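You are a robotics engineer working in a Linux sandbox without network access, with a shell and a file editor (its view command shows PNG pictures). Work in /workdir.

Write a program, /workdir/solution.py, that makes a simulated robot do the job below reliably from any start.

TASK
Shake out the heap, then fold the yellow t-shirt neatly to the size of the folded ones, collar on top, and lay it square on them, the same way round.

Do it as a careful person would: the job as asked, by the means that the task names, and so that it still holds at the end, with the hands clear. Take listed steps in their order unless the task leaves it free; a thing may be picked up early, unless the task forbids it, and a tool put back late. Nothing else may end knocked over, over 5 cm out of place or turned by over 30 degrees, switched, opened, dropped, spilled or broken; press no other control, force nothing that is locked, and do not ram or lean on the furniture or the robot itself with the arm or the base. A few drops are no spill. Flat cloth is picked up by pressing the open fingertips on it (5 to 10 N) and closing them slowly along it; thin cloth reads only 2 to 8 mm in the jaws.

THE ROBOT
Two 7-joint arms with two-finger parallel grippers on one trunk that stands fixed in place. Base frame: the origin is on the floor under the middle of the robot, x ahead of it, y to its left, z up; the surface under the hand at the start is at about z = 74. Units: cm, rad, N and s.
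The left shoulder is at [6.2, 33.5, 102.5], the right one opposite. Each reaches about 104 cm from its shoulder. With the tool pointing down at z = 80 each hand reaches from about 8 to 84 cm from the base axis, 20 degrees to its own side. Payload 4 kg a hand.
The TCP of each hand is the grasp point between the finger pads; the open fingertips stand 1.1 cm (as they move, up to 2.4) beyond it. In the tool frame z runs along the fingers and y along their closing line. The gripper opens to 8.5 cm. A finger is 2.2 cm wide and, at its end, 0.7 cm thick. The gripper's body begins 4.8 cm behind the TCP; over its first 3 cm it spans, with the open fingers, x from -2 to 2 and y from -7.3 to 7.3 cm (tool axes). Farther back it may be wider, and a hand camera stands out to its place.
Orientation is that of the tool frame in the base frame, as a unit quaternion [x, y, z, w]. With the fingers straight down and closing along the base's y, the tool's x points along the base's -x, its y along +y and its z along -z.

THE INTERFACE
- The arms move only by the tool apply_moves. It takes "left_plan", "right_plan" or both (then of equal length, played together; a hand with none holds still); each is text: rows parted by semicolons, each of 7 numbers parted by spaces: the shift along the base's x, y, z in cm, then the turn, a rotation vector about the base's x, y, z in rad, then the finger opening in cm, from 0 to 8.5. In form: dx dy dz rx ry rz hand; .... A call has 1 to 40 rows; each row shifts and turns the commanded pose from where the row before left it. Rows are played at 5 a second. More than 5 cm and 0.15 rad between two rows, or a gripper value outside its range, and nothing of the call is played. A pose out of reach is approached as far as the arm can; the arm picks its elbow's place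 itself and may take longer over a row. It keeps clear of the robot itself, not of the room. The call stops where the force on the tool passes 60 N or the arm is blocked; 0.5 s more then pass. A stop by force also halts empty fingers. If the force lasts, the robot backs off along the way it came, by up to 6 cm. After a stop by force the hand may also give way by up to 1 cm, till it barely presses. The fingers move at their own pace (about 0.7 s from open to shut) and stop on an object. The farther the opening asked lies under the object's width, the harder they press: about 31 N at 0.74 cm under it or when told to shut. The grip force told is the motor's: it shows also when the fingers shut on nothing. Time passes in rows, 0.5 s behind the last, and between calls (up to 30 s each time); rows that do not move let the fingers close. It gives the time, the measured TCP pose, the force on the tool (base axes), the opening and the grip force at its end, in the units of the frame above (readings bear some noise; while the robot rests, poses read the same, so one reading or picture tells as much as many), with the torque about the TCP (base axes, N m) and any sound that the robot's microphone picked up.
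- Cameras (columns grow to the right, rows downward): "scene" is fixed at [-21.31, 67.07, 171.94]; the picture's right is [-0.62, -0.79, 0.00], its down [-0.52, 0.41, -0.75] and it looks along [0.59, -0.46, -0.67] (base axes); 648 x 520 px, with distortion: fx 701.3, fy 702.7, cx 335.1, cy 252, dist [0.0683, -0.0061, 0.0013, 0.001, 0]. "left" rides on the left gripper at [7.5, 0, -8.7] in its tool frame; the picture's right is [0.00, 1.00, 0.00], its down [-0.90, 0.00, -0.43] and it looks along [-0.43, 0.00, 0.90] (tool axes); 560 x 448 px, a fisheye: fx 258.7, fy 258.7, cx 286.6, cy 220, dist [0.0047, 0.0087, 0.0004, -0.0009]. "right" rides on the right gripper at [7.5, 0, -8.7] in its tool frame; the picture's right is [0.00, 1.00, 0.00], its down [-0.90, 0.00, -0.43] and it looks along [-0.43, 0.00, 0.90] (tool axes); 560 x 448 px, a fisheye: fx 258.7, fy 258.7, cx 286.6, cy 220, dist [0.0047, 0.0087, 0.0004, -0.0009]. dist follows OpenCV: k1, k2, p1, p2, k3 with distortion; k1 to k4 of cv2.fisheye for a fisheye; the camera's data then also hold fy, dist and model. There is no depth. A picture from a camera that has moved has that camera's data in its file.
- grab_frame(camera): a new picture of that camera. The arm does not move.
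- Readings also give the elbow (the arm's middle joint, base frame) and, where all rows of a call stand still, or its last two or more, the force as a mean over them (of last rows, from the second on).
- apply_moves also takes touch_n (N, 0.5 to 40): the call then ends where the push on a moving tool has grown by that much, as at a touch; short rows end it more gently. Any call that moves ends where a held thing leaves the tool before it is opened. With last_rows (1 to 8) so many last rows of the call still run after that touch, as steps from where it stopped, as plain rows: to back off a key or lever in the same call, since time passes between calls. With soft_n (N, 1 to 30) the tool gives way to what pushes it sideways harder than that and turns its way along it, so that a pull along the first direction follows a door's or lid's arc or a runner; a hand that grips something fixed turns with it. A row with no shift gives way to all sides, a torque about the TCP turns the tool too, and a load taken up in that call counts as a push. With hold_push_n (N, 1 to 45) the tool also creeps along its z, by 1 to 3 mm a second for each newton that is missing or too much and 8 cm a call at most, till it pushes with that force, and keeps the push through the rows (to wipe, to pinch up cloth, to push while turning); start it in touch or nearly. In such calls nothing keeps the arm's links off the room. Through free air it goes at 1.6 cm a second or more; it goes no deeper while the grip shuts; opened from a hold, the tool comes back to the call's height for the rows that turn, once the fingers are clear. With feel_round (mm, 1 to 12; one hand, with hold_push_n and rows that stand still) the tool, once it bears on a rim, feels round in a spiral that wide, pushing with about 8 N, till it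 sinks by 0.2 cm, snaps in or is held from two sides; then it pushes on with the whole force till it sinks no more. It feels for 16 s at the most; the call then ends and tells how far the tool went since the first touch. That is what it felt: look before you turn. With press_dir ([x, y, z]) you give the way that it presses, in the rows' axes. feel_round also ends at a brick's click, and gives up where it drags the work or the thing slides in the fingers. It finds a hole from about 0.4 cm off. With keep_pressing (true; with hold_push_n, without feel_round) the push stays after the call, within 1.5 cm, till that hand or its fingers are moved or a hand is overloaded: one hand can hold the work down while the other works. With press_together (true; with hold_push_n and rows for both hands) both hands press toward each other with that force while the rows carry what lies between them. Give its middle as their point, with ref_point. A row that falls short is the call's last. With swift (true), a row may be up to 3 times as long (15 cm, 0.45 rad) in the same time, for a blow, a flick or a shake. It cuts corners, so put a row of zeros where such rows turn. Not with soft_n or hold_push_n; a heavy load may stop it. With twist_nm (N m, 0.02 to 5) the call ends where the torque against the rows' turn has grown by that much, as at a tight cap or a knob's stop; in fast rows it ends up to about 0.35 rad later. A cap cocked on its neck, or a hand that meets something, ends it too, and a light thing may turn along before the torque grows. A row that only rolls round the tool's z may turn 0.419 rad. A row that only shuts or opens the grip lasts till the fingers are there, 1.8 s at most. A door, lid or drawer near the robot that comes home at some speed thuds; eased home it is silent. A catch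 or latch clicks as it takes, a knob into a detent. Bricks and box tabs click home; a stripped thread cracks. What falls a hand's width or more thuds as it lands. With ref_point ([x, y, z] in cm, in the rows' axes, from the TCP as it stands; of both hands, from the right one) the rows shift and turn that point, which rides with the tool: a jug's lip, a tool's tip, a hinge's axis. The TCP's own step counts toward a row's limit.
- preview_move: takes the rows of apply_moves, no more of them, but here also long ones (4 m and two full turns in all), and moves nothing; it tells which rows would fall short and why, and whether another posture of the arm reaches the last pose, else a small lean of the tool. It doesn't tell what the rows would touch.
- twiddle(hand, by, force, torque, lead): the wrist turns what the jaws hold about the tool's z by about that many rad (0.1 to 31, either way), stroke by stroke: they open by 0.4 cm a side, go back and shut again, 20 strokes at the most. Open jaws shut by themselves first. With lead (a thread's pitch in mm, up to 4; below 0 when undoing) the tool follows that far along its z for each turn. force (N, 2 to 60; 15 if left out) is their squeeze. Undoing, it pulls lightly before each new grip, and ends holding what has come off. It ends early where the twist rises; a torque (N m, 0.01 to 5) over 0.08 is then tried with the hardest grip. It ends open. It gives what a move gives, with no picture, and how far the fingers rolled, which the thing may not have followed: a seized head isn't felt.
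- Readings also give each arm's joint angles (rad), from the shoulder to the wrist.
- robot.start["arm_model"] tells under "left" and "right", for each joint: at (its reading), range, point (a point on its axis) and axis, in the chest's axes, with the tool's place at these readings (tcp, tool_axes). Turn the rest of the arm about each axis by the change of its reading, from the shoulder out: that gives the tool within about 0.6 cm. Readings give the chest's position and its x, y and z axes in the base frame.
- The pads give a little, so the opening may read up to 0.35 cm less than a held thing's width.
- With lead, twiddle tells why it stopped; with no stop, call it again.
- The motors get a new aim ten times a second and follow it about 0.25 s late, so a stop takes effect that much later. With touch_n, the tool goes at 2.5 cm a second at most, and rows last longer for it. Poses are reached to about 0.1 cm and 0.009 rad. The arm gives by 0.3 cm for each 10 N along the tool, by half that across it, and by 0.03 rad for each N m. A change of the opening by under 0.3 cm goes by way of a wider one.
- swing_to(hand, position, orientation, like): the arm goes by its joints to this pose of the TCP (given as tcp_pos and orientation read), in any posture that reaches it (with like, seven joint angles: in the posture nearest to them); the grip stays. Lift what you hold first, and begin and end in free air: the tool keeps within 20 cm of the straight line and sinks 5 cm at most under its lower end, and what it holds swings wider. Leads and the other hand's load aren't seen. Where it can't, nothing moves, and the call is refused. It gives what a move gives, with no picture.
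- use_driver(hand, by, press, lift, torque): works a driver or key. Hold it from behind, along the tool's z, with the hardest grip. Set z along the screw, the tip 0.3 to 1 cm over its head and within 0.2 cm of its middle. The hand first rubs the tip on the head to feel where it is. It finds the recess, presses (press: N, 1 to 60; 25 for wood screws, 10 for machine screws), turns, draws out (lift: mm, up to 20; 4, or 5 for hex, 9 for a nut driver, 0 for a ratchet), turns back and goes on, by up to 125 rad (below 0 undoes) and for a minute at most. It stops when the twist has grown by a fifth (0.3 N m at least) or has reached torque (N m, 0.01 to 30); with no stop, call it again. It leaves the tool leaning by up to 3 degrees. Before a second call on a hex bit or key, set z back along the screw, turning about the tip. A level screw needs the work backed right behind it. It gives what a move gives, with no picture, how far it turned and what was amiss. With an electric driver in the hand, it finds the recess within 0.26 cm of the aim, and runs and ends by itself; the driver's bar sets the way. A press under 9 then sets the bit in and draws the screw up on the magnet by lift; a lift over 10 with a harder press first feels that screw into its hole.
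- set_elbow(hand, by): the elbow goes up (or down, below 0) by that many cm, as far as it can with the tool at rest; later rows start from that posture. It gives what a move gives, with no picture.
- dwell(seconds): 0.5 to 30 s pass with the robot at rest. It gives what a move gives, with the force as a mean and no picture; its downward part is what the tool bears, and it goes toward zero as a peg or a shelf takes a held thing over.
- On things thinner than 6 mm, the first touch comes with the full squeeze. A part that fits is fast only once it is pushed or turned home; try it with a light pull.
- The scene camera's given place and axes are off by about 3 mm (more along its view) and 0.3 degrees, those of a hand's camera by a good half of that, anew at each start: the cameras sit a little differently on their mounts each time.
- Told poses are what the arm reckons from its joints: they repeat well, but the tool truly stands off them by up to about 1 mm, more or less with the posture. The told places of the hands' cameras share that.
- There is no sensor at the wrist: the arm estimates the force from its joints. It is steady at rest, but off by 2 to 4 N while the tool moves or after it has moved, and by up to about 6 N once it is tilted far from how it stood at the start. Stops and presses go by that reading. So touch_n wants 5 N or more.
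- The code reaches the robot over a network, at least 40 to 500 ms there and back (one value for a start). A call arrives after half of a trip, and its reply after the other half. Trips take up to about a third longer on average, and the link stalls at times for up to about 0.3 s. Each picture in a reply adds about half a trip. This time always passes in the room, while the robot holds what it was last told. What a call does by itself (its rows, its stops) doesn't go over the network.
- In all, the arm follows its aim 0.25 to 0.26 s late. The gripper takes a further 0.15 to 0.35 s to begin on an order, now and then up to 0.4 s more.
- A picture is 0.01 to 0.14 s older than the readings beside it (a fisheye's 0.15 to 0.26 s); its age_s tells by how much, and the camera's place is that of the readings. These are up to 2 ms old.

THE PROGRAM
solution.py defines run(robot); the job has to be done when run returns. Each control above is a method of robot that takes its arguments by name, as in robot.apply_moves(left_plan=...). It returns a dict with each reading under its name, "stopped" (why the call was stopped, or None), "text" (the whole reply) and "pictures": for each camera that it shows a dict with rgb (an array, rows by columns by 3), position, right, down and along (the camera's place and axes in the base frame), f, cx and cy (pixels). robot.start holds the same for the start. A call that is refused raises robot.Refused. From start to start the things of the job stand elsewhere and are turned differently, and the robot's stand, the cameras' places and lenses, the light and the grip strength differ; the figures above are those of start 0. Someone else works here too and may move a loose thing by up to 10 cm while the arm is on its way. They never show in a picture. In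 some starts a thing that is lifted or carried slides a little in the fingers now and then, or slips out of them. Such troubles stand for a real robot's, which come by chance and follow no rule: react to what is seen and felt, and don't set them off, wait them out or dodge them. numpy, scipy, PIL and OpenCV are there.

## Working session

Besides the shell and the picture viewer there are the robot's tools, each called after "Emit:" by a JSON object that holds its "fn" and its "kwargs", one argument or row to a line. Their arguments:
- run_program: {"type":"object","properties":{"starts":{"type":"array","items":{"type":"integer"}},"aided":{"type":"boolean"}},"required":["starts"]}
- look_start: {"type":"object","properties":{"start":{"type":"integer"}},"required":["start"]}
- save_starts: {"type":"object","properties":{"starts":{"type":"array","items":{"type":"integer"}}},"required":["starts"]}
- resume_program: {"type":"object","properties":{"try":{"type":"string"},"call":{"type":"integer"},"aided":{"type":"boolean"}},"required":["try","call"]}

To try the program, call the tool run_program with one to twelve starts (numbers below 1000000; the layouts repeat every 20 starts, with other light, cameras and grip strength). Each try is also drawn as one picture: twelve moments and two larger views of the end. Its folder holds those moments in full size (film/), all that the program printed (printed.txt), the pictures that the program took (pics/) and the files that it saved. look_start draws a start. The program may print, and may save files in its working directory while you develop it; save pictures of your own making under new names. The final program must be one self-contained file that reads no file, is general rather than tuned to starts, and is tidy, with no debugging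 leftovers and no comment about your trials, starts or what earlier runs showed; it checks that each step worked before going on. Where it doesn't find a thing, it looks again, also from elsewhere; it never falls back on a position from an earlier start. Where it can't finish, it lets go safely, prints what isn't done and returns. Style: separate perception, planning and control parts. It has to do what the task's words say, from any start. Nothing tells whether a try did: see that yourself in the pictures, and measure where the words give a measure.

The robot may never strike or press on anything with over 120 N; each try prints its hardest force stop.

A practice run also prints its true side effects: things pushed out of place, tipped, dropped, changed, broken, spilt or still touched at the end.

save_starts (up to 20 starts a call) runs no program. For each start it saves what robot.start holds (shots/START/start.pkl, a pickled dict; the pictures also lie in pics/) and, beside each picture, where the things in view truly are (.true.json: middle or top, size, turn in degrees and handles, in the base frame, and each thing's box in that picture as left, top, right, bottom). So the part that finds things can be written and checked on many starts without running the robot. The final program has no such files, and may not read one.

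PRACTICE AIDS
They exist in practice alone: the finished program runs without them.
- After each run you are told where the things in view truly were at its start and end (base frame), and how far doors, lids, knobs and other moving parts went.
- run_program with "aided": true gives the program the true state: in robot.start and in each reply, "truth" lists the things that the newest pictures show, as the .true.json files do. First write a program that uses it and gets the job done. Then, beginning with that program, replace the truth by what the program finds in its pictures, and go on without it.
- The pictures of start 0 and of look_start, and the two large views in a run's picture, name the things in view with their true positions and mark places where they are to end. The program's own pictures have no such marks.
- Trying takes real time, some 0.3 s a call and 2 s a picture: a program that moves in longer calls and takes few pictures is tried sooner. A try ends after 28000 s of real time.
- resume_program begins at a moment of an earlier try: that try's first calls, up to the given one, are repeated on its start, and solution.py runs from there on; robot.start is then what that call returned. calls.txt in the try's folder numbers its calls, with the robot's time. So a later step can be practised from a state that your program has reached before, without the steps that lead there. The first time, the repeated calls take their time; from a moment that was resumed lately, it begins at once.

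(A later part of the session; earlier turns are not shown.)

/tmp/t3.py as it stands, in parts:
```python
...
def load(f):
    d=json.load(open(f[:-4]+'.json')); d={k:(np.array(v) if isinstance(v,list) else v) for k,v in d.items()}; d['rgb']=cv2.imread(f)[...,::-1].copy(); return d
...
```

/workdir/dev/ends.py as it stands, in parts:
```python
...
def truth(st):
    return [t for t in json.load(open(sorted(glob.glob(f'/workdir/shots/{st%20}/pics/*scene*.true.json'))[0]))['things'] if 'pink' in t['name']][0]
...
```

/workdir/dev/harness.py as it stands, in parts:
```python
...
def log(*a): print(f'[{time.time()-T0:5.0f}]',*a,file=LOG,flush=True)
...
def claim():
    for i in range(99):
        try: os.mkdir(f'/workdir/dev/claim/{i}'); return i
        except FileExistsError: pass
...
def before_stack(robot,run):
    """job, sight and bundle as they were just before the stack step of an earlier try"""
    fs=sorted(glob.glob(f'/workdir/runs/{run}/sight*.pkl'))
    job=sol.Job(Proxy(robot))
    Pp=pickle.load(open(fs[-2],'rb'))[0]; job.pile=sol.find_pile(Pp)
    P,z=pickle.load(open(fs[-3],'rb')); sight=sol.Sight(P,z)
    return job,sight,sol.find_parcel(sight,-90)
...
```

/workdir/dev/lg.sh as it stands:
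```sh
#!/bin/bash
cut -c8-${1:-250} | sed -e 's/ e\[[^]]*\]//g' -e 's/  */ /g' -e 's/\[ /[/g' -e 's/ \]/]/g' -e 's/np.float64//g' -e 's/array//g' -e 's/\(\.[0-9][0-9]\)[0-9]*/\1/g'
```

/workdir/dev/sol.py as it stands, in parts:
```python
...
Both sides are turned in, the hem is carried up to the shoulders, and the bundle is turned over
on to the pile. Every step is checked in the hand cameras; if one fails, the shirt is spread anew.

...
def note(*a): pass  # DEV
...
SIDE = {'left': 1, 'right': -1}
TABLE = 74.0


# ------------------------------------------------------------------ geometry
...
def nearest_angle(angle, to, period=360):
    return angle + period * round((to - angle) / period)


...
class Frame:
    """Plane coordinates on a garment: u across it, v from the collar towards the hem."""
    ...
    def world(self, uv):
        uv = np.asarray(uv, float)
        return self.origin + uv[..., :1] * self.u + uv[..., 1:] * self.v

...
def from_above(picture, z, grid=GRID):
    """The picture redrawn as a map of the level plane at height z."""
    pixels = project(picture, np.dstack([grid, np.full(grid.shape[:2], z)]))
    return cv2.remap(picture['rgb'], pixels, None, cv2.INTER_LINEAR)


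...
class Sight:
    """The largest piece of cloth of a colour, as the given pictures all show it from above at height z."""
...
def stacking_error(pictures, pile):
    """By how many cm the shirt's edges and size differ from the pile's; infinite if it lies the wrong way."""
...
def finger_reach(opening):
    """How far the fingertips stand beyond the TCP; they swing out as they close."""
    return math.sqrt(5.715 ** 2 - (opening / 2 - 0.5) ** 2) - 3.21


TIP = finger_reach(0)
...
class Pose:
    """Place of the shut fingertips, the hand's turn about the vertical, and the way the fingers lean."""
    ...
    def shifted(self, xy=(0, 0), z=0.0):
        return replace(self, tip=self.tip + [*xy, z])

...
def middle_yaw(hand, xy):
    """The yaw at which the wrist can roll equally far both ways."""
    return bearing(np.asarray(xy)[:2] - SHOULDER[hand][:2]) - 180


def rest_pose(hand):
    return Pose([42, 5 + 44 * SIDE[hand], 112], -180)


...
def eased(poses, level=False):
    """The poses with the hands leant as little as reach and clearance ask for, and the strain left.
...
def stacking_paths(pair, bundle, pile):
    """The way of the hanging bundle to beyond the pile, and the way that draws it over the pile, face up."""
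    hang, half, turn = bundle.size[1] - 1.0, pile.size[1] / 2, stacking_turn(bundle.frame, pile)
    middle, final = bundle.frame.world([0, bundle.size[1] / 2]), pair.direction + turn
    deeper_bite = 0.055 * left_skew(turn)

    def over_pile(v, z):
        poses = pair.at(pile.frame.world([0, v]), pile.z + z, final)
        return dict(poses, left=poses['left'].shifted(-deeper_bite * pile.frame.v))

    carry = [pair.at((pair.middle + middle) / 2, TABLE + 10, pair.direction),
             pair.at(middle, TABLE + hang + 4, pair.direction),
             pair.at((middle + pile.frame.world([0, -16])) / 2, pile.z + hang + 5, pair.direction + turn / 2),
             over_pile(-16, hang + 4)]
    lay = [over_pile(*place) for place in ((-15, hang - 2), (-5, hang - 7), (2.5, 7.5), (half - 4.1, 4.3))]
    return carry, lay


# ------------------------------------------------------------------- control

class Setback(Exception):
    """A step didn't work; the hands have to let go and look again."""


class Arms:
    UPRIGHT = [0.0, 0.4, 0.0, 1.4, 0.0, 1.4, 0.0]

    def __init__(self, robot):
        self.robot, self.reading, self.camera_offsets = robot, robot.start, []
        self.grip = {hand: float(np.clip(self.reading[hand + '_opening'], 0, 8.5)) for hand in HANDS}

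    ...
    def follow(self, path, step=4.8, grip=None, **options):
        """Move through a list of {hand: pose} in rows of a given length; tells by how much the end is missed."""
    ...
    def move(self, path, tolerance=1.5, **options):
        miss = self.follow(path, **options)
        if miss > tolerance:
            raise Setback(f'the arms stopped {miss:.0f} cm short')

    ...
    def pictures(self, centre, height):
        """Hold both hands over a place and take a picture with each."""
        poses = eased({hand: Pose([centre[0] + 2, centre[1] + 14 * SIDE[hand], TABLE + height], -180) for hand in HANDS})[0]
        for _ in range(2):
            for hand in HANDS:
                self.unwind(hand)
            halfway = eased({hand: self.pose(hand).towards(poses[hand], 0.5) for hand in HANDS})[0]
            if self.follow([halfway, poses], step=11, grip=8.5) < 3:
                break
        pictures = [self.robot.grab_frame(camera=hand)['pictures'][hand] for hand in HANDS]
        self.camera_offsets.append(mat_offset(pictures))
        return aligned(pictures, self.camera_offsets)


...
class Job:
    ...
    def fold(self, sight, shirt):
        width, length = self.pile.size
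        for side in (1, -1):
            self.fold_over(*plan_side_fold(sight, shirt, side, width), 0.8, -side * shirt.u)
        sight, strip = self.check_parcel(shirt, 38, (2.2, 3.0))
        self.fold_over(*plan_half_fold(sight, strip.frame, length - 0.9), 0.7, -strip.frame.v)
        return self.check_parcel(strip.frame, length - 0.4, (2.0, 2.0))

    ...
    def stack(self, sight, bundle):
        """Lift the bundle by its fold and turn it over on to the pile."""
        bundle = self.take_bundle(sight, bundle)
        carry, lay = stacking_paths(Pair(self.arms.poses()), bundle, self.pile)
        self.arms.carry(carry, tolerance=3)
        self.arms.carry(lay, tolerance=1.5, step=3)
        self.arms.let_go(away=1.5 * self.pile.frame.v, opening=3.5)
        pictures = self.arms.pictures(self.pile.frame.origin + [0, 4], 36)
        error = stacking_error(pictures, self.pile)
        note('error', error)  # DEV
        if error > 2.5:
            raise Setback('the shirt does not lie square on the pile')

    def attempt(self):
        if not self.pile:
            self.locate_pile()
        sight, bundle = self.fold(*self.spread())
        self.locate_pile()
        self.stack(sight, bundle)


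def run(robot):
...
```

View /tmp/b.png

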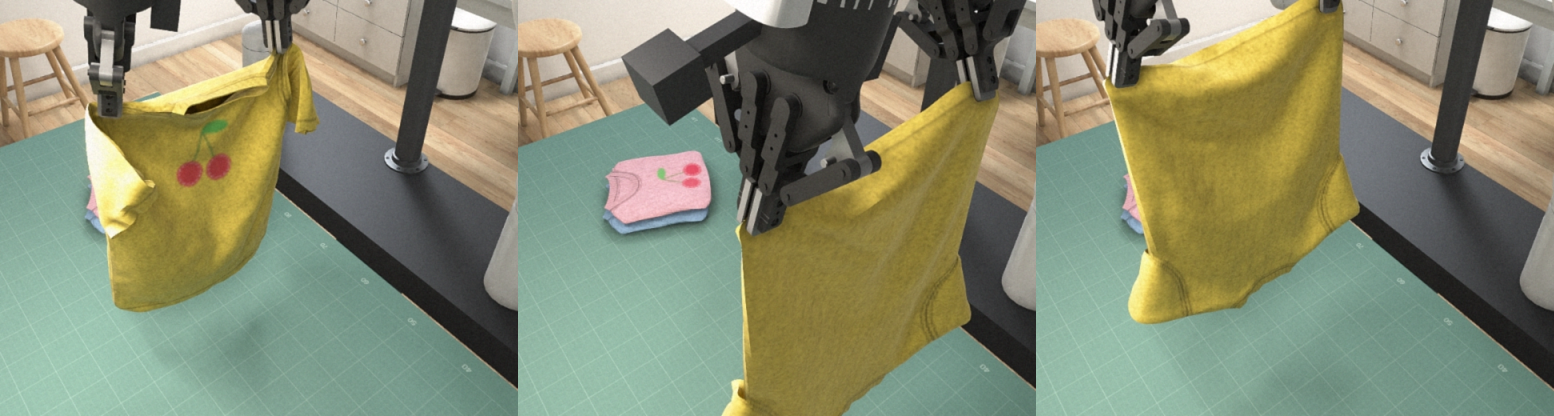

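```bash
cd /workdir; cat > dev/relief.py <<'EOF'
import sys,glob,pickle,re; sys.path.insert(0,'/workdir/dev')
from sol import *
import ends
from scipy.ndimage import median_filter
def relief(P,F,zs,k=6):
    v,u=np.mgrid[-12:12:1/k,-11:11:1/k]; G=F.world(np.dstack([u,v])); S=[]
    for z in zs:
        d=[]
        for p in P:
            g=from_above(p,z,G).astype('f4')[...,1:].sum(-1); h=cv2.GaussianBlur(g,(0,0),0.8)-cv2.GaussianBlur(g,(0,0),3); d.append(h/np.sqrt(cv2.GaussianBlur(h*h,(0,0),5)+1))
        S.append(cv2.GaussianBlur(d[0]*d[1],(0,0),6))
    S=np.array(S); return median_filter(zs[S.argmax(0)],7),S.max(0),u,v
if __name__=='__main__':
  ims=[]
  for d in [d for r in sys.argv[1:] for d in sorted(glob.glob(f'/workdir/runs/{r}*'))]:
    T=ends.truth(int(d.split('start')[-1])); F=Frame(np.array(T['centre'][:2]),T['yaw']+270)
    P,z=pickle.load(open(sorted(glob.glob(d+'/sight*.pkl'))[-1],'rb'))
    if z<78.1: continue
    h,c,u,v=relief(P,F,np.arange(78,83.5,0.1)); m=(abs(u)<7)&(abs(v)<8)&(c>0.3)
    print(d.split('/')[-1],'seen %.0f%%'%(100*m.sum()/((abs(u)<7)&(abs(v)<8)).sum()),np.percentile(h[m],[5,50,95]).round(1) if m.any() else '', 'sd %.2f'%h[m].std() if m.any() else '')
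    im=cv2.applyColorMap(np.clip((h-78.5)/4*255,0,255).astype('u1'),cv2.COLORMAP_JET); im[c<0.3]=0; ims.append(cv2.resize(im,None,fx=1.5,fy=1.5))
  while len(ims)%6 and len(ims)>6: ims.append(ims[0]*0)
  cv2.imwrite('/tmp/b.png',np.vstack([np.hstack(ims[i:i+6]) for i in range(0,len(ims),6)]))
EOF
rm -f /tmp/b.png; python3 dev/relief.py 030
```

```text
030_start300 seen 100% [79.9 80.6 81.2] sd 0.49
030_start301 seen 99% [80.2 81.  81.4] sd 0.37
030_start303 seen 72% [81.2 81.9 82.7] sd 0.84
030_start309 seen 99% [79.6 80.9 81.8] sd 0.65
030_start310 seen 95% [79.4 81.5 82. ] sd 0.79
030_start313 seen 98% [80.3 81.1 81.7] sd 0.43
030_start314 seen 100% [79.9 80.8 81.5] sd 0.50
030_start315 seen 98% [80.4 81.3 81.7] sd 0.39
030_start316 seen 100% [79.7 80.8 81.4] sd 0.50
030_start317 seen 99% [80.  81.  81.7] sd 0.55
030_start318 seen 98% [79.2 80.9 81.7] sd 0.68
030_start319 seen 99% [80.3 81.  81.6] sd 0.42
```

View /tmp/b.png

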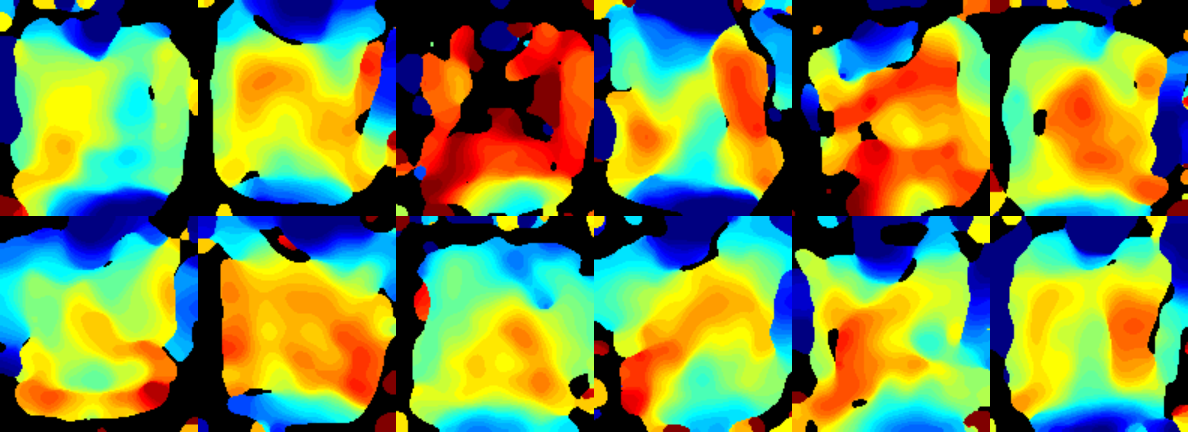

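```bash
cd /workdir; python3 dev/relief.py 016 02[4-7]; wc -l runs/030_start318/calls.txt; tail -5 runs/030_start318/calls.txt; cat > solution.py <<'EOF'
import sys; sys.path.insert(0,'/workdir/dev')
from harness import *
from sol import *
def run(robot):
    v=claim(); log('variant',v)
    job,sight,bundle=before_stack(robot,'030_start318'); a=job.arms; pile=job.pile; F=pile.frame
    a.follow([{'left':rest_pose('left')}],step=11)
    yaw=nearest_angle(F.angle,middle_yaw('right',F.origin),180)
    def P(u,v,z): return {'right':Pose([*F.world([u,v]),pile.z+z],yaw)}
    op=8.5
    tip=finger_reach(op)-TIP
    if v==0:
        path=[P(0,0,12)]
        for vv in (-4,0,4,7):
            for u in (-2.2,2.2): path+=[P(u,vv,5+tip),P(u,vv,1.2+tip),P(u,vv,1.2+tip),P(u,vv,5+tip)]
        a.follow(path[:1],step=11,grip=op); a.follow(path+[P(0,7,12)],step=2.5)
    else:
        op=6; tip=finger_reach(op)-TIP
        a.follow([P(0,0,12)],step=11,grip=op)
        path=[]
        for u in (-2.5,2.5): path+=[P(u,-3,5.5+tip),P(u,-3,2.6+tip),P(u,8,2.4+tip),P(u,8,5.5+tip)]
        a.follow(path+[P(0,7,12)],step=2)
    Sight(a.pictures(pile.frame.origin+[0,4],36),pile.z+1.7)
EOF
rm -rf dev/claim/*
```

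```text
016_start11 seen 98% [79.4 80.5 81.1] sd 0.52
016_start12 seen 100% [79.8 80.7 81.5] sd 0.52
016_start2 seen 91% [79.3 80.5 81.9] sd 0.73
016_start4 seen 100% [79.8 80.9 82.3] sd 0.72
016_start5 seen 100% [79.4 80.8 81.3] sd 0.51
016_start6 seen 93% [79.1 80.7 81.4] sd 0.65
016_start7 seen 100% [79.9 80.9 81.7] sd 0.47
024_start6 seen 95% [78.8 80.7 81.1] sd 0.69
025_start6 seen 95% [78.7 80.8 81.4] sd 0.77
026_start6 seen 94% [78.8 80.9 81.3] sd 0.74
027_start6 seen 93% [78.6 80.6 81.2] sd 0.75
128 runs/030_start318/calls.txt
124 249.8 s apply_moves
125 251.3 s apply_moves
126 253.6 s apply_moves
127 253.7 s grab_frame
128 254.0 s grab_frame
```

Emit:
{"fn": "resume_program", "kwargs": {
  "try": "030_start318",
  "call": 126
}}

```text
start 318: the program ran to its end; ended at 275 s after 7 calls; force stops 0; side effects: none; picture: runs/035_start318/film.png
truly, at the start (base frame, cm): yellow t-shirt middle [44.2, 14.8, 77.1], its own corners (two of the hem, then the upper outer ends) [[50.1, 15.0, 74.2], [49.3, 10.1, 74.1], [45.1, 5.3, 74.1], [41.7, 17.1, 74.1]], the middle of its top edge [45.9, 10.8, 77.6], 20% lying open; folded pink t-shirt middle [46.2, -22.0, 77.0], turned -71.0 degrees; folded blue t-shirt middle [46.4, -21.0, 75.0], turned -73.0 degrees
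truly, at the end (base frame, cm): yellow t-shirt middle [44.1, -22.5, 79.2], its own corners (two of the hem, then the upper outer ends) [[50.1, -13.9, 78.9], [56.3, -23.5, 79.1], [47.7, -20.7, 79.5], [40.3, -18.4, 79.0]], the middle of its top edge [53.1, -18.5, 78.3], 28% lying open; folded pink t-shirt middle [46.2, -22.0, 77.0], turned -71.0 degrees; folded blue t-shirt middle [46.4, -21.0, 75.0], turned -73.0 degrees
```

Emit:
{"fn": "resume_program", "kwargs": {
  "try": "030_start318",
  "call": 126
}}

```text
start 318: the program ran to its end; ended at 269 s after 6 calls; force stops 0; side effects: none; picture: runs/036_start318/film.png
truly, at the start (base frame, cm): yellow t-shirt middle [44.2, 14.8, 77.1], its own corners (two of the hem, then the upper outer ends) [[50.1, 15.0, 74.2], [49.3, 10.1, 74.1], [45.1, 5.3, 74.1], [41.7, 17.1, 74.1]], the middle of its top edge [45.9, 10.8, 77.6], 20% lying open; folded pink t-shirt middle [46.2, -22.0, 77.0], turned -71.0 degrees; folded blue t-shirt middle [46.4, -21.0, 75.0], turned -73.0 degrees
truly, at the end (base frame, cm): yellow t-shirt middle [38.9, -24.3, 78.1], its own corners (two of the hem, then the upper outer ends) [[50.1, -14.5, 79.5], [56.2, -23.3, 79.2], [40.0, -23.6, 79.9], [30.9, -22.3, 77.4]], the middle of its top edge [39.3, -21.8, 80.3], 34% lying open; folded pink t-shirt middle [46.2, -22.0, 77.0], turned -71.0 degrees; folded blue t-shirt middle [46.4, -21.0, 75.0], turned -73.0 degrees
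```

```bash
cd /workdir; rm -f /tmp/b.png; python3 dev/relief.py 030_start318 035 036; python3 dev/ends.py 030_start318 035 036; python3 - <<'EOF'
import cv2,numpy as np
a,b=cv2.imread('/tmp/a.png'),cv2.imread('/tmp/b.png'); cv2.imwrite('/tmp/a.png',np.vstack([a,np.pad(b,((0,0),(0,a.shape[1]-b.shape[1]),(0,0)))]))
EOF
```

```text
030_start318 seen 98% [79.2 80.9 81.7] sd 0.68
035_start318 seen 100% [79.1 80.1 80.7] sd 0.46
036_start318 seen 82% [78.6 79.2 80.3] sd 0.54
030_start318 c 19.0 lo [-9.6 -9.5] hi [ 8.7 11.6] ext [18.2 21. ] box [16.7 18.8] [-0.3  1.2] 8 top 80.8
035_start318 c 19.0 lo [-9.3 -9.4] hi [ 9.  11.6] ext [18.3 21. ] box [17.  18.9] [0.  1.3] 6 top 79.9
036_start318 c 19.0 lo [-9.6 -9. ] hi [ 8.2 16. ] ext [17.7 25. ] box [16.4 21.9] [-0.3  3.7] 6 top 79.5
```

View /tmp/a.png

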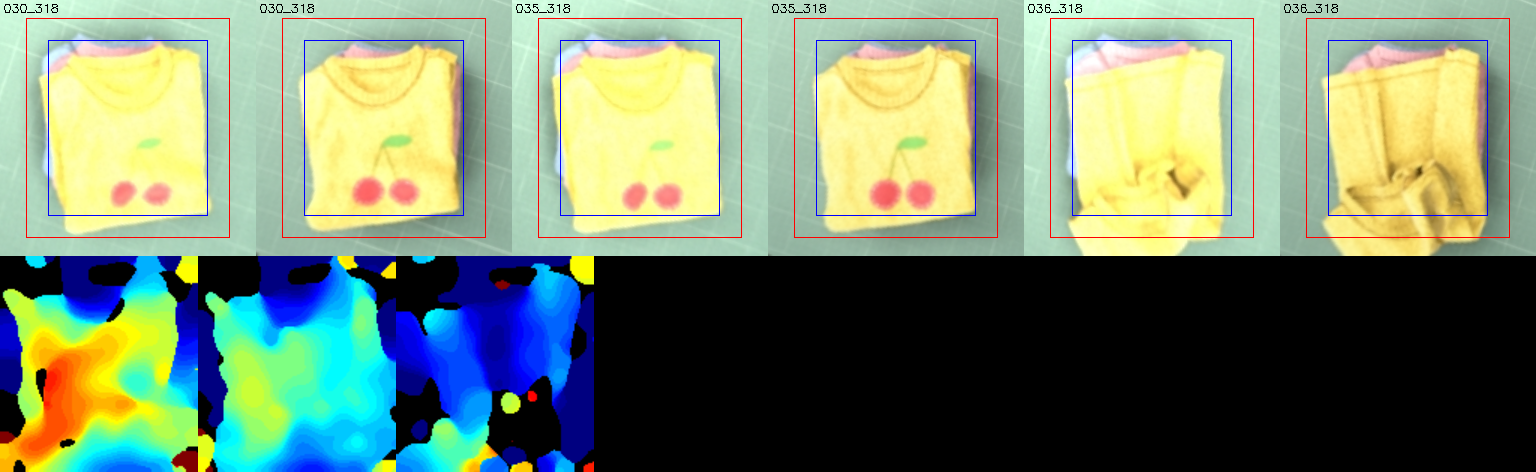

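```bash
cd /workdir; python3 - <<'EOF'
s=open('dev/sol.py').read()
def rep(a,b):
    global s
    assert s.count(a)==1,(s.count(a),a)
    s=s.replace(a,b)
rep('''    return carry, lay


''','''    return carry, lay


def patting_path(pile):
    """Pats of the wide open right hand all over the shirt on the pile, from below its collar to its fold."""
    yaw = nearest_angle(pile.frame.angle, middle_yaw('right', pile.frame.origin), 180)
    path = []
    for v, u in itertools.product((-4.5, -1.5, 1.5, 4.5, 7.5), (-2.2, 2.2)):
        pose = Pose([*pile.frame.world([u, v]), pile.z + finger_reach(WIDE_OPEN) - TIP], yaw)
        pose = eased({'right': pose}, level=True)[0]['right']
        path += [{'right': pose.shifted(z=z)} for z in (5.5, 1.3, 1.3, 5.5)]
    return path


''')
rep("TABLE = 74.0\n","TABLE = 74.0\nWIDE_OPEN = 8.5\n")
rep("'_opening'], 0, 8.5))","'_opening'], 0, WIDE_OPEN))")
rep("step=11, grip=8.5)","step=11, grip=WIDE_OPEN)")
rep('''        pictures = self.arms.pictures(self.pile.frame.origin + [0, 4], 36)
        error = stacking_error(pictures, self.pile)
        note('error', error)  # DEV
        if error > 2.5:
            raise Setback('the shirt does not lie square on the pile')
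''','''        self.check_stack()

    def pat_flat(self):
        path = patting_path(self.pile)
        self.arms.move([{'left': rest_pose('left'), 'right': path[0]['right'].shifted(z=7)}], tolerance=3, step=11)
        self.arms.follow(path, step=2.5)
        self.arms.follow([{'right': self.arms.pose('right').shifted(z=10)}])
        self.check_stack()

    def check_stack(self):
        error = stacking_error(self.arms.pictures(self.pile.frame.origin + [0, 4], 36), self.pile)
        note('error', error)  # DEV
        if error > 2.5:
            raise Setback('the shirt does not lie square on the pile')
''')
rep('''        self.stack(sight, bundle)
''','''        self.stack(sight, bundle)
        self.pat_flat()
''')
rep('''on to the pile. Every step is checked in the hand cameras; if one fails, the shirt is spread anew.''',
    '''on to the pile and patted flat. The hand cameras check the steps; if one fails, the shirt is spread anew.''')
open('dev/sol.py','w').write(s)
EOF
sed -i 's/L=L\[:ie\[-1\]\]; fs=sorted(glob.glob(d+.\/sight\*.pkl.))/L=L[:ie[-1]]; fs=sorted(glob.glob(d+"\/sight*.pkl"))/' dev/xfer.py
cat > solution.py <<'EOF'
import sys; sys.path.insert(0,'/workdir/dev')
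from harness import *
def run(robot):
    job,sight,bundle=before_stack(robot,'030_start318')
    job.pat_flat()
EOF
cd /tmp/dry_start1 && python3 /tmp/dry.py 2>&1 | tail -3; cat /tmp/dry.py
```

```text
The shirt is not folded on the pile: a fold came out untidy.
8.044999837875366 260.00000000000017
import sys,time; sys.path.insert(0,'/workdir/dev')
from harness import *
from mock import *
import sol
S=sight
pics=[S('007_start19',0),S('006_start19',0),S('006_start19',1),S('006_start19',2),S('006_start19',3),S('006_start1',4),S('006_start12',3),S('006_start12',4),S('006_start12',5),S('006_start12',6),S('007_start19',3),S('007_start19',4),S('007_start19',5),S('007_start19',0),S('013_start19',1)]
worst=[]
e=sol.eased
def eased(p,level=False):
    r=e(p,level)
    if not level and r[1]>2.5: log('   STRAIN',round(r[1],1),{h:(q.tip,q.lean) for h,q in r[0].items()})
    return r
sol.eased=eased
sol.OPT['attempts']=1
t=time.time(); m=Mock(pics); sol.run(Proxy(m)); print(time.time()-t,m.r['t'])
```

Emit:
{"fn": "resume_program", "kwargs": {
  "try": "030_start318",
  "call": 126
}}

```text
start 318: the program ran to its end; ended at 279 s after 7 calls; force stops 0; side effects: none; picture: runs/037_start318/film.png
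truly, at the start (base frame, cm): yellow t-shirt middle [44.2, 14.8, 77.1], its own corners (two of the hem, then the upper outer ends) [[50.1, 15.0, 74.2], [49.3, 10.1, 74.1], [45.1, 5.3, 74.1], [41.7, 17.1, 74.1]], the middle of its top edge [45.9, 10.8, 77.6], 20% lying open; folded pink t-shirt middle [46.2, -22.0, 77.0], turned -71.0 degrees; folded blue t-shirt middle [46.4, -21.0, 75.0], turned -73.0 degrees
truly, at the end (base frame, cm): yellow t-shirt middle [44.1, -22.5, 79.2], its own corners (two of the hem, then the upper outer ends) [[50.2, -13.9, 78.9], [56.3, -23.4, 79.1], [47.5, -20.5, 79.7], [40.4, -18.4, 79.0]], the middle of its top edge [53.1, -18.4, 78.3], 28% lying open; folded pink t-shirt middle [46.2, -22.0, 77.0], turned -71.0 degrees; folded blue t-shirt middle [46.4, -21.0, 75.0], turned -73.0 degrees
```

```bash
cd /workdir; cat runs/037*/log.txt | bash dev/lg.sh 300 | sed 's/ q[-0-9.,]*//g'; python3 dev/relief.py 037; python3 dev/ends.py 037
```

```text
 sight 0
 sight 1
 #1 t=256.9 pat_flat l:[42. 49. 112.1] y-180 ln[0 0] F[0 0 0] o8.51 g0 r:[49.6 -18.5 88.7] y-161 ln[0 0] F[0 0 0] o8.51 g0 
 #2 t=266.3 pat_flat r:[45.5 -24.4 81.6] y-161 ln[0 0] F[3 0 0] o8.51 g0 
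 #3 t=273.9 pat_flat r:[39.9 -26.3 81.6] y-161 ln[0 0] F[2 0 1] o8.51 g0 
 #4 t=275.2 pat_flat r:[39.9 -26.4 91.7] y-161 ln[0 0] F[1 0 0] o8.51 g0 
 #5 t=278.1 pictures/check_stack/pat_flat l:[48.3 -3.8 110.] y-180 ln[2 -2] F[2 1 0] o8.51 g0 r:[48.1 -31.9 109.9] y-180 ln[0 0] F[2 0 0] o8.51 g0 
 sight 2
 >>> error 1.83
037_start318 seen 100% [79.1 80.3 81. ] sd 0.53
037_start318 c 19.0 lo [-9.5 -9.5] hi [ 9.  11.8] ext [18.5 21.2] box [17.  18.9] [-0.1  1.3] 7 top 80.0
```

```bash
cd /workdir; ls; ls dev; wc -l dev/sol.py; cat solution.py | head -30
```

```text
dev
pics
runs
shots
solution.py
start0
__pycache__
claim
core.py
ctl.py
ends.py
ends1.py
flats.py
geo.py
harness.py
kin.py
last.py
lg.sh
mock.py
mont.py
pinches.py
relief.py
side.py
sol.py
sol_030.py
sol_old.py
steps.sh
xfer.py
1085 dev/sol.py
import sys; sys.path.insert(0,'/workdir/dev')
from harness import *
def run(robot):
    job,sight,bundle=before_stack(robot,'030_start318')
    job.pat_flat()
```

```bash
cd /workdir; sed -n 1,420p dev/sol.py
```

```text
"""Shake out a crumpled t-shirt, fold it and lay it on the pile of folded ones.

The shirt is hung from its corners and drawn out on the table until it lies flat on its face.
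Both sides are turned in, the hem is carried up to the shoulders, and the bundle is turned over
on to the pile and patted flat. The hand cameras check the steps; if one fails, the shirt is spread anew.

Units are cm, N and degrees; positions are in the robot's base frame.
"""
import itertools
import math
from dataclasses import dataclass, replace

import cv2
import numpy as np
from scipy.optimize import least_squares
from scipy.spatial.transform import Rotation

OPT = {}  # DEV
def note(*a): pass  # DEV
HANDS = ('left', 'right')
SIDE = {'left': 1, 'right': -1}
TABLE = 74.0
WIDE_OPEN = 8.5


# ------------------------------------------------------------------ geometry

def unit(v):
    return np.asarray(v, float) / max(np.linalg.norm(v), 1e-9)


def distance(a, b):
    return np.linalg.norm(np.subtract(a, b), axis=-1)


def heading(degrees):
    return np.array([math.cos(math.radians(degrees)), math.sin(math.radians(degrees))])


def bearing(v):
    return math.degrees(math.atan2(v[1], v[0]))


def nearest_angle(angle, to, period=360):
    return angle + period * round((to - angle) / period)


def angle_between(a, b):
    return abs(nearest_angle(a, b) - b)


def rectangle(u0, u1, v0, v1):
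    return np.array([(u0, v0), (u1, v0), (u1, v1), (u0, v1)], float)


def mirrored(half):
    return np.array(half + [(-u, v) for u, v in half[::-1]], float)


@dataclass
class Frame:
    """Plane coordinates on a garment: u across it, v from the collar towards the hem."""
    origin: np.ndarray
    angle: float

    @property
    def v(self):
        return heading(self.angle)

    @property
    def u(self):
        return heading(self.angle + 90)

    def world(self, uv):
        uv = np.asarray(uv, float)
        return self.origin + uv[..., :1] * self.u + uv[..., 1:] * self.v

    def local(self, xy):
        offset = np.asarray(xy) - self.origin
        return np.stack([offset @ self.u, offset @ self.v], -1)


# ---------------------------------------------------------------- perception

PX = 5                                   # pixels per cm in the views from above
X_RANGE, Y_RANGE = (14, 86), (-60, 70)
TABLE_FRONT = 21.3

# The flat shirt: its usual outline, the part that has to be cloth, and the bounds of all cloth.
BODY_HALF = 14.3
SHIRT_OUTLINE = mirrored([(0, 0.9), (5, 0), (11.7, 3.5), (17, 6.5), (17.5, 15), (BODY_HALF, 16), (BODY_HALF, 38.3)])
SHIRT_CORE = mirrored([(0, 2.2), (5, 1.3), (11, 5.2), (15, 9), (15, 12), (12.9, 15), (12.9, 30), (12.2, 35.8)])
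SHIRT_BOUNDS = mirrored([(7, -1.3), (24, 4), (24, 19), (16, 22), (16, 41)])


def to_xy(row, col):
    return np.stack([X_RANGE[1] - (np.asarray(row) + 0.5) / PX, Y_RANGE[1] - (np.asarray(col) + 0.5) / PX], -1)


def to_pixel(xy):
    xy = np.asarray(xy, float)
    return np.stack([(Y_RANGE[1] - xy[..., 1]) * PX - 0.5, (X_RANGE[1] - xy[..., 0]) * PX - 0.5], -1)


GRID = to_xy(*np.mgrid[:(X_RANGE[1] - X_RANGE[0]) * PX, :(Y_RANGE[1] - Y_RANGE[0]) * PX])


def project(picture, points):
    """Pixels of base-frame points in a hand camera's fisheye picture."""
    offset = points - picture['position']
    x, y, z = (offset @ np.asarray(picture[axis]) for axis in ('right', 'down', 'along'))
    radius = np.hypot(x, y) + 1e-9
    angle = np.arctan2(radius, z)
    scale = angle * np.polyval([*picture['dist'][3::-1], 1.0], angle ** 2) / radius
    pixels = np.stack([x * scale * picture['f'] + picture['cx'], y * scale * picture['fy'] + picture['cy']], -1)
    pixels[angle > 1.1] = -10
    return pixels.astype('f4')


def from_above(picture, z, grid=GRID):
    """The picture redrawn as a map of the level plane at height z."""
    pixels = project(picture, np.dstack([grid, np.full(grid.shape[:2], z)]))
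    return cv2.remap(picture['rgb'], pixels, None, cv2.INTER_LINEAR)


def disc(radius):
    return cv2.getStructuringElement(cv2.MORPH_ELLIPSE, (2 * radius + 1, 2 * radius + 1))


def morph(mask, operation, radius):
    return cv2.morphologyEx(mask.astype('u1'), operation, disc(radius)) > 0


def contours(mask):
    return cv2.findContours(mask.astype('u1'), cv2.RETR_EXTERNAL, cv2.CHAIN_APPROX_NONE)[0]


def filled(polygons):
    mask = np.zeros(GRID.shape[:2], 'u1')
    for polygon in polygons:
        cv2.fillPoly(mask, [np.round(polygon).astype('i4')], 1)
    return mask > 0


def area_of(mask):
    return mask.sum() / PX ** 2


def sample(image, xy):
    return cv2.remap(image.astype('f4'), to_pixel(xy)[None].astype('f4'), None, cv2.INTER_LINEAR)[0]


def offset_between(views, regions, reach):
    """How far the fine detail of the first view lies off that of the second, up to a reach in cm."""
    details = []
    for view, region in zip(views, regions):
        green = view[..., 1].astype('f4')
        details.append(np.tanh((cv2.GaussianBlur(green, (0, 0), 0.9) - cv2.GaussianBlur(green, (0, 0), 2.5)) / 5) * region)
    rim, fine = int(reach * PX), 5
    scores = cv2.matchTemplate(details[0], details[1][rim:-rim, rim:-rim], cv2.TM_CCORR)
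    scores = cv2.resize(scores, None, fx=fine, fy=fine, interpolation=cv2.INTER_CUBIC)
    return ((len(scores) - 1) / 2 - np.array(cv2.minMaxLoc(scores)[3][::-1])) / (fine * PX)


def classify(view):
    """Masks of the green mat, yellow cloth, pink cloth and the red print; colours are taken relative to the mat's."""
    red, green, blue = np.moveaxis(cv2.GaussianBlur(view, (0, 0), 0.8).astype('f4'), -1, 0)
    warm, cool = np.log((red + 4) / (green + 4)), np.log((blue + 4) / (green + 4))
    mat = lit = (green > 45) & (GRID[..., 0] > TABLE_FRONT)
    for _ in range(2):
        if mat.any():
            warm, cool = warm - np.median(warm[mat]), cool - np.median(cool[mat])
        mat = lit & (abs(warm) < 0.12) & (abs(cool) < 0.15)
    yellow = (warm - cool > 0.32) & (cool < -0.1) & (warm > 0.06) & (red > 31)
    glaring = (green > 236) & (red > 0.94 * green) & (np.minimum(red, green) - blue > 25) & (warm > 0.06)
    pink = (warm > 0.14) & (cool > -0.02) & (warm > cool) & (red > 86)
    bleached = (red > 248) & (green > 232) & (blue > 228)
    print_limit = np.where(morph(bleached, cv2.MORPH_CLOSE, 3 * PX), 0.38, 0.62)
    printed = (warm > print_limit) & (cool > -0.3) & (red > 66)
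    return {'mat': mat, 'yellow': yellow | glaring, 'pink': pink | bleached, 'red': printed}


def mat_offset(pictures):
    """How far the mat's grid lines in the first picture lie off those in the second."""
    views = [from_above(picture, TABLE) for picture in pictures]
    middle = np.mean([picture['position'][:2] for picture in pictures], 0)
    below = (distance(GRID, middle) < 36) & (GRID[..., 0] > TABLE_FRONT + 2)
    return offset_between(views, [below & morph(classify(view)['mat'], cv2.MORPH_ERODE, PX) for view in views], 1.2)


def aligned(pictures, offsets):
    """A pair of pictures with the cameras' places corrected by what the offsets measured so far agree on."""
    half = np.r_[np.median(offsets, 0), 0] / 2
    return [dict(picture, position=picture['position'] - s * half) for picture, s in zip(pictures, (1, -1))]


def table_mask(mat):
    """The table top, with all that lies on it; the floor around it has much the colour of the shirt."""
    edges = contours(morph(mat, cv2.MORPH_OPEN, PX))
    return filled([cv2.convexHull(np.vstack(edges))] if edges else [])


def cloth_mask(view, colour):
    """Masks of the cloth of a colour, with whatever is printed on it, and of the print."""
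    masks = classify(view)
    cloth = morph(masks[colour] & table_mask(masks['mat']), cv2.MORPH_OPEN, 1)
    printed = masks['red'] & morph(cloth, cv2.MORPH_CLOSE, 4 * PX)
    return filled(contours(morph(cloth | printed, cv2.MORPH_CLOSE, 2))), masks['red']


class Sight:
    """The largest piece of cloth of a colour, as the given pictures all show it from above at height z."""

    def __init__(self, pictures, z, colour='yellow'):
        self.pictures, self.z = pictures, z
        self.views = [from_above(picture, z) for picture in pictures]
        masks, reds = zip(*(cloth_mask(view, colour) for view in self.views))
        edge = max(contours(np.all(masks, 0)), key=cv2.contourArea, default=np.zeros((1, 1, 2)))
        self.mask = filled([edge])
        self.area = area_of(self.mask)
        self.points = GRID[self.mask]
        self.outline = to_xy(edge[:, 0, 1], edge[:, 0, 0])
        self.prints = [GRID[red & self.mask] for red in reds]
        self.print_areas = [len(points) / PX ** 2 for points in self.prints]


def best_placement(mask, shapes):
    """The frame in which weighted polygons (u, v) cover the mask best."""
    scale, half = 2, 60
    small = cv2.resize(mask.astype('f4'), None, fx=scale / PX, fy=scale / PX, interpolation=cv2.INTER_AREA)
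    small = cv2.copyMakeBorder(small, half, half, half, half, cv2.BORDER_CONSTANT)
    middle = np.array([0, (shapes[0][0][:, 1].min() + shapes[0][0][:, 1].max()) / 2])
    fits = []
    for angle in range(0, 360, 3):
        frame = Frame(np.zeros(2), angle)
        kernel = np.zeros((2 * half + 1, 2 * half + 1), 'f4')
        for polygon, weight in shapes:
            corners = half - frame.world(polygon - middle)[:, ::-1] * scale
            cv2.fillPoly(kernel, [np.round(corners * 16).astype('i4')], weight, shift=4)
        _, score, _, (col, row) = cv2.minMaxLoc(cv2.matchTemplate(small, kernel, cv2.TM_CCORR))
        centre = np.array([X_RANGE[1] - (row + 0.5) / scale, Y_RANGE[1] - (col + 0.5) / scale])
        fits.append((score, Frame(centre - frame.world(middle), angle)))
    return max(fits, key=lambda fit: fit[0])[1]


def find_hem(sight):
    """Frame at the middle of the hem, and which share of the lower body's edge lies in place."""
    w, depth = BODY_HALF, 15
    frame = best_placement(sight.mask, [(rectangle(-w - 2.5, w + 2.5, -depth, 2.5), -1.0),
                                        (rectangle(-w, w, -depth, 0), 1.0),
                                        (rectangle(-w + 2.5, w - 2.5, -depth, -2.5), 0.05)])
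    edge = [(u, 0) for u in np.arange(-w, w, 0.5)] + [(s * w, -v) for s in (1, -1) for v in np.arange(0, depth, 0.5)]
    gaps = distance(frame.world(edge)[:, None], sight.outline).min(1)
    return frame, np.mean(gaps < 1.5)


@dataclass
class Flat:
    """The flat shirt that fits a sight best: a frame at the top of its collar, and how well it fits."""
    frame: Frame
    overlap: float
    flaw: float                          # cm^2 of cloth that are missing or astray
    face_up: bool


def find_flat_shirt(sight):
    frame = best_placement(sight.mask, [(SHIRT_OUTLINE, 1.0)])
    for _ in range(3):
        u, v = frame.local(sight.outline).T
        sides = [(abs(u - s * BODY_HALF) < 2.5) & (v > 19) & (v < 34) for s in (1, -1)]
        collar = (abs(u) < 7) & (v < 15)
        if min(on.sum() for on in (*sides, collar)) < 30:
            break
        slope, offset = np.mean([np.polyfit(v[on], u[on], 1) for on in sides], 0)
        frame = Frame(frame.world([offset, np.percentile(v[collar], 8)]), frame.angle + math.degrees(math.atan(slope)))
    usual, core, bounds = (filled([to_pixel(frame.world(shape))]) for shape in (SHIRT_OUTLINE, SHIRT_CORE, SHIRT_BOUNDS))
    return Flat(frame, area_of(sight.mask & usual) / area_of(sight.mask | usual),
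                area_of(core & ~sight.mask) + area_of(sight.mask & ~bounds), max(sight.print_areas) > 2)


def find_box(outline, angle, span=12):
    """The rectangle that follows an outline best: a frame at its middle, and its width and length."""
    fits = []
    for turn in np.arange(angle - span, angle + span + 0.1, 0.5):
        frame = Frame(np.zeros(2), turn)
        points = frame.local(outline)
        edges = np.r_[np.percentile(points, 8, 0), np.percentile(points, 92, 0)]
        for _ in range(3):
            gaps = np.abs(np.tile(points, 2) - edges)
            for i in np.unique(gaps.argmin(1)):
                edges[i] = np.median(points[gaps.argmin(1) == i, i % 2])
        box = Frame(frame.world((edges[:2] + edges[2:]) / 2), turn)
        fits.append((np.minimum(gaps.min(1), 1.0).mean(), box, edges[2:] - edges[:2]))
    return min(fits, key=lambda fit: fit[0])[1:]


def extent(frame, points):
    local = frame.local(points)
    return local.min(0), local.max(0)


@dataclass
class Parcel:
    """A partly or wholly folded shirt: a frame at the top of its collar, its width and length, and what juts out."""
    frame: Frame
    size: np.ndarray
    jut: float


def find_parcel(sight, angle):
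    box, size = find_box(sight.outline, angle)
    low, high = extent(box, sight.outline)
    jut = max(-low[0] - size[0] / 2, *(high - size / 2))
    return Parcel(Frame(box.world([0, low[1]]), box.angle), np.array([size[0], size[1] / 2 - low[1]]), jut)


def top_height(sight):
    """Height of the top of a sight's cloth, from how far apart the two cameras see its pattern."""
    a, b = (np.asarray(picture['position']) for picture in sight.pictures)
    inside = morph(sight.mask, cv2.MORPH_ERODE, PX)
    parallax = offset_between(sight.views, [inside] * 2, 3) @ (b - a)[:2] / distance(a[:2], b[:2]) ** 2
    return sight.z + ((a[2] + b[2]) / 2 - sight.z) * parallax / (1 + parallax)


@dataclass
class Pile:
    """The top shirt of the pile: a frame at its middle, its width and length, its height and its outline."""
    frame: Frame
    size: np.ndarray
    z: float
    outline: np.ndarray


def find_pile(pictures):
    """The pile, or None if it isn't seen clearly. A folded shirt's print is nearer to the fold than to the collar."""
    sight = Sight(pictures, TABLE + 4, 'pink')
    if not 200 < sight.area < 500:
        return None
    top = top_height(sight)
    sight = Sight(pictures, top - 1, 'pink')
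    if top < TABLE + 1 or max(sight.print_areas) < 6:
        return None
    frame, size = find_box(sight.outline, bearing(np.vstack(sight.prints).mean(0) - sight.points.mean(0)), 40)
    low, high = extent(frame, sight.outline)
    if (high - low - size).max() > 3.5:
        return None
    return Pile(Frame(frame.world((low + high) / 2), frame.angle), high - low, top, sight.outline)


def pile_has_moved(pictures, pile):
    """Whether pink cloth shows beside the place where the pile stood."""
    pink = np.all([cloth_mask(from_above(picture, pile.z - 1), 'pink')[0] for picture in pictures], 0)
    outside = (abs(pile.frame.local(GRID)) - pile.size / 2).max(-1)
    return area_of(pink & (outside > 2) & (outside < 10)) > 12


def stacking_error(pictures, pile):
    """By how many cm the shirt's edges and size differ from the pile's; infinite if it lies the wrong way."""
    sight = Sight(pictures, pile.z + 1.7)
    if pile_has_moved(pictures, pile) or sight.area < 150 or max(sight.print_areas) < 3 or pile.frame.local(np.vstack(sight.prints).mean(0))[1] < 0:
        return math.inf
    low, high = extent(pile.frame, sight.outline)
    corners = pile.frame.world(rectangle(-1, 1, -0.7, 1) * pile.size / 2)
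    hollow = distance(corners[:, None], sight.points).min(1).max() - 1.5
    return max(*abs(low + pile.size / 2), *abs(high - pile.size / 2), *abs(high - low - pile.size), hollow)


@dataclass
class Corner:
    point: np.ndarray
    outward: np.ndarray
    bluntness: float                     # share of a disc around it that is cloth


def corner_at(sight, point, bluntness=0.0):
    return Corner(point, unit(point - sight.points[distance(sight.points, point) < 4].mean(0)), bluntness)


def find_corners(sight):
    """Where the outline juts out, sharpest first."""
    kernel = disc(4 * PX).astype('f4')
    cover = sample(cv2.filter2D(sight.mask.astype('f4'), -1, kernel / kernel.sum()), sight.outline)
    corners = []
    for i in np.argsort(cover):
        point = sight.outline[i]
        if (cover[i] < 0.46 or not corners) and point[0] > TABLE_FRONT + 2.5 \
                and all(distance(point, other.point) > 6 for other in corners):
            corners.append(corner_at(sight, point, cover[i]))
    return corners


# ----------------------------------------------------------- planning: poses

def finger_reach(opening):
    """How far the fingertips stand beyond the TCP; they swing out as they close."""
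    return math.sqrt(5.715 ** 2 - (opening / 2 - 0.5) ** 2) - 3.21


TIP = finger_reach(0)
UPPER_ARM, FOREARM, HAND_LENGTH = 42.1, 31.4, 33.4
SHOULDER = {hand: np.array([6.2, 33.3 * SIDE[hand], 102.5]) for hand in HANDS}

# Balls that fill a hand: place in the tool's axes from the fingertips, and radius.
HAND_BALLS = np.array([(0, 0, -2, 1.5), (0, 3, -7.5, 3), (0, -3, -7.5, 3), (0, 0, -13, 4.5), (0, 0, -20, 4.5),
                       (0, 0, -27, 4.5), (7.5, 0, -11, 3), (6, 0, -19, 3.5)])


@dataclass
class Pose:
    """Place of the shut fingertips, the hand's turn about the vertical, and the way the fingers lean."""
    tip: np.ndarray
    yaw: float
    lean: np.ndarray = (0.0, 0.0)

    def __post_init__(self):
        self.tip, self.lean = np.array(self.tip, float), np.array(self.lean, float)

    def axes(self):
        tilt = cv2.Rodrigues(np.radians([self.lean[1], -self.lean[0], 0.0]))[0]
        c, s = heading(self.yaw)
```

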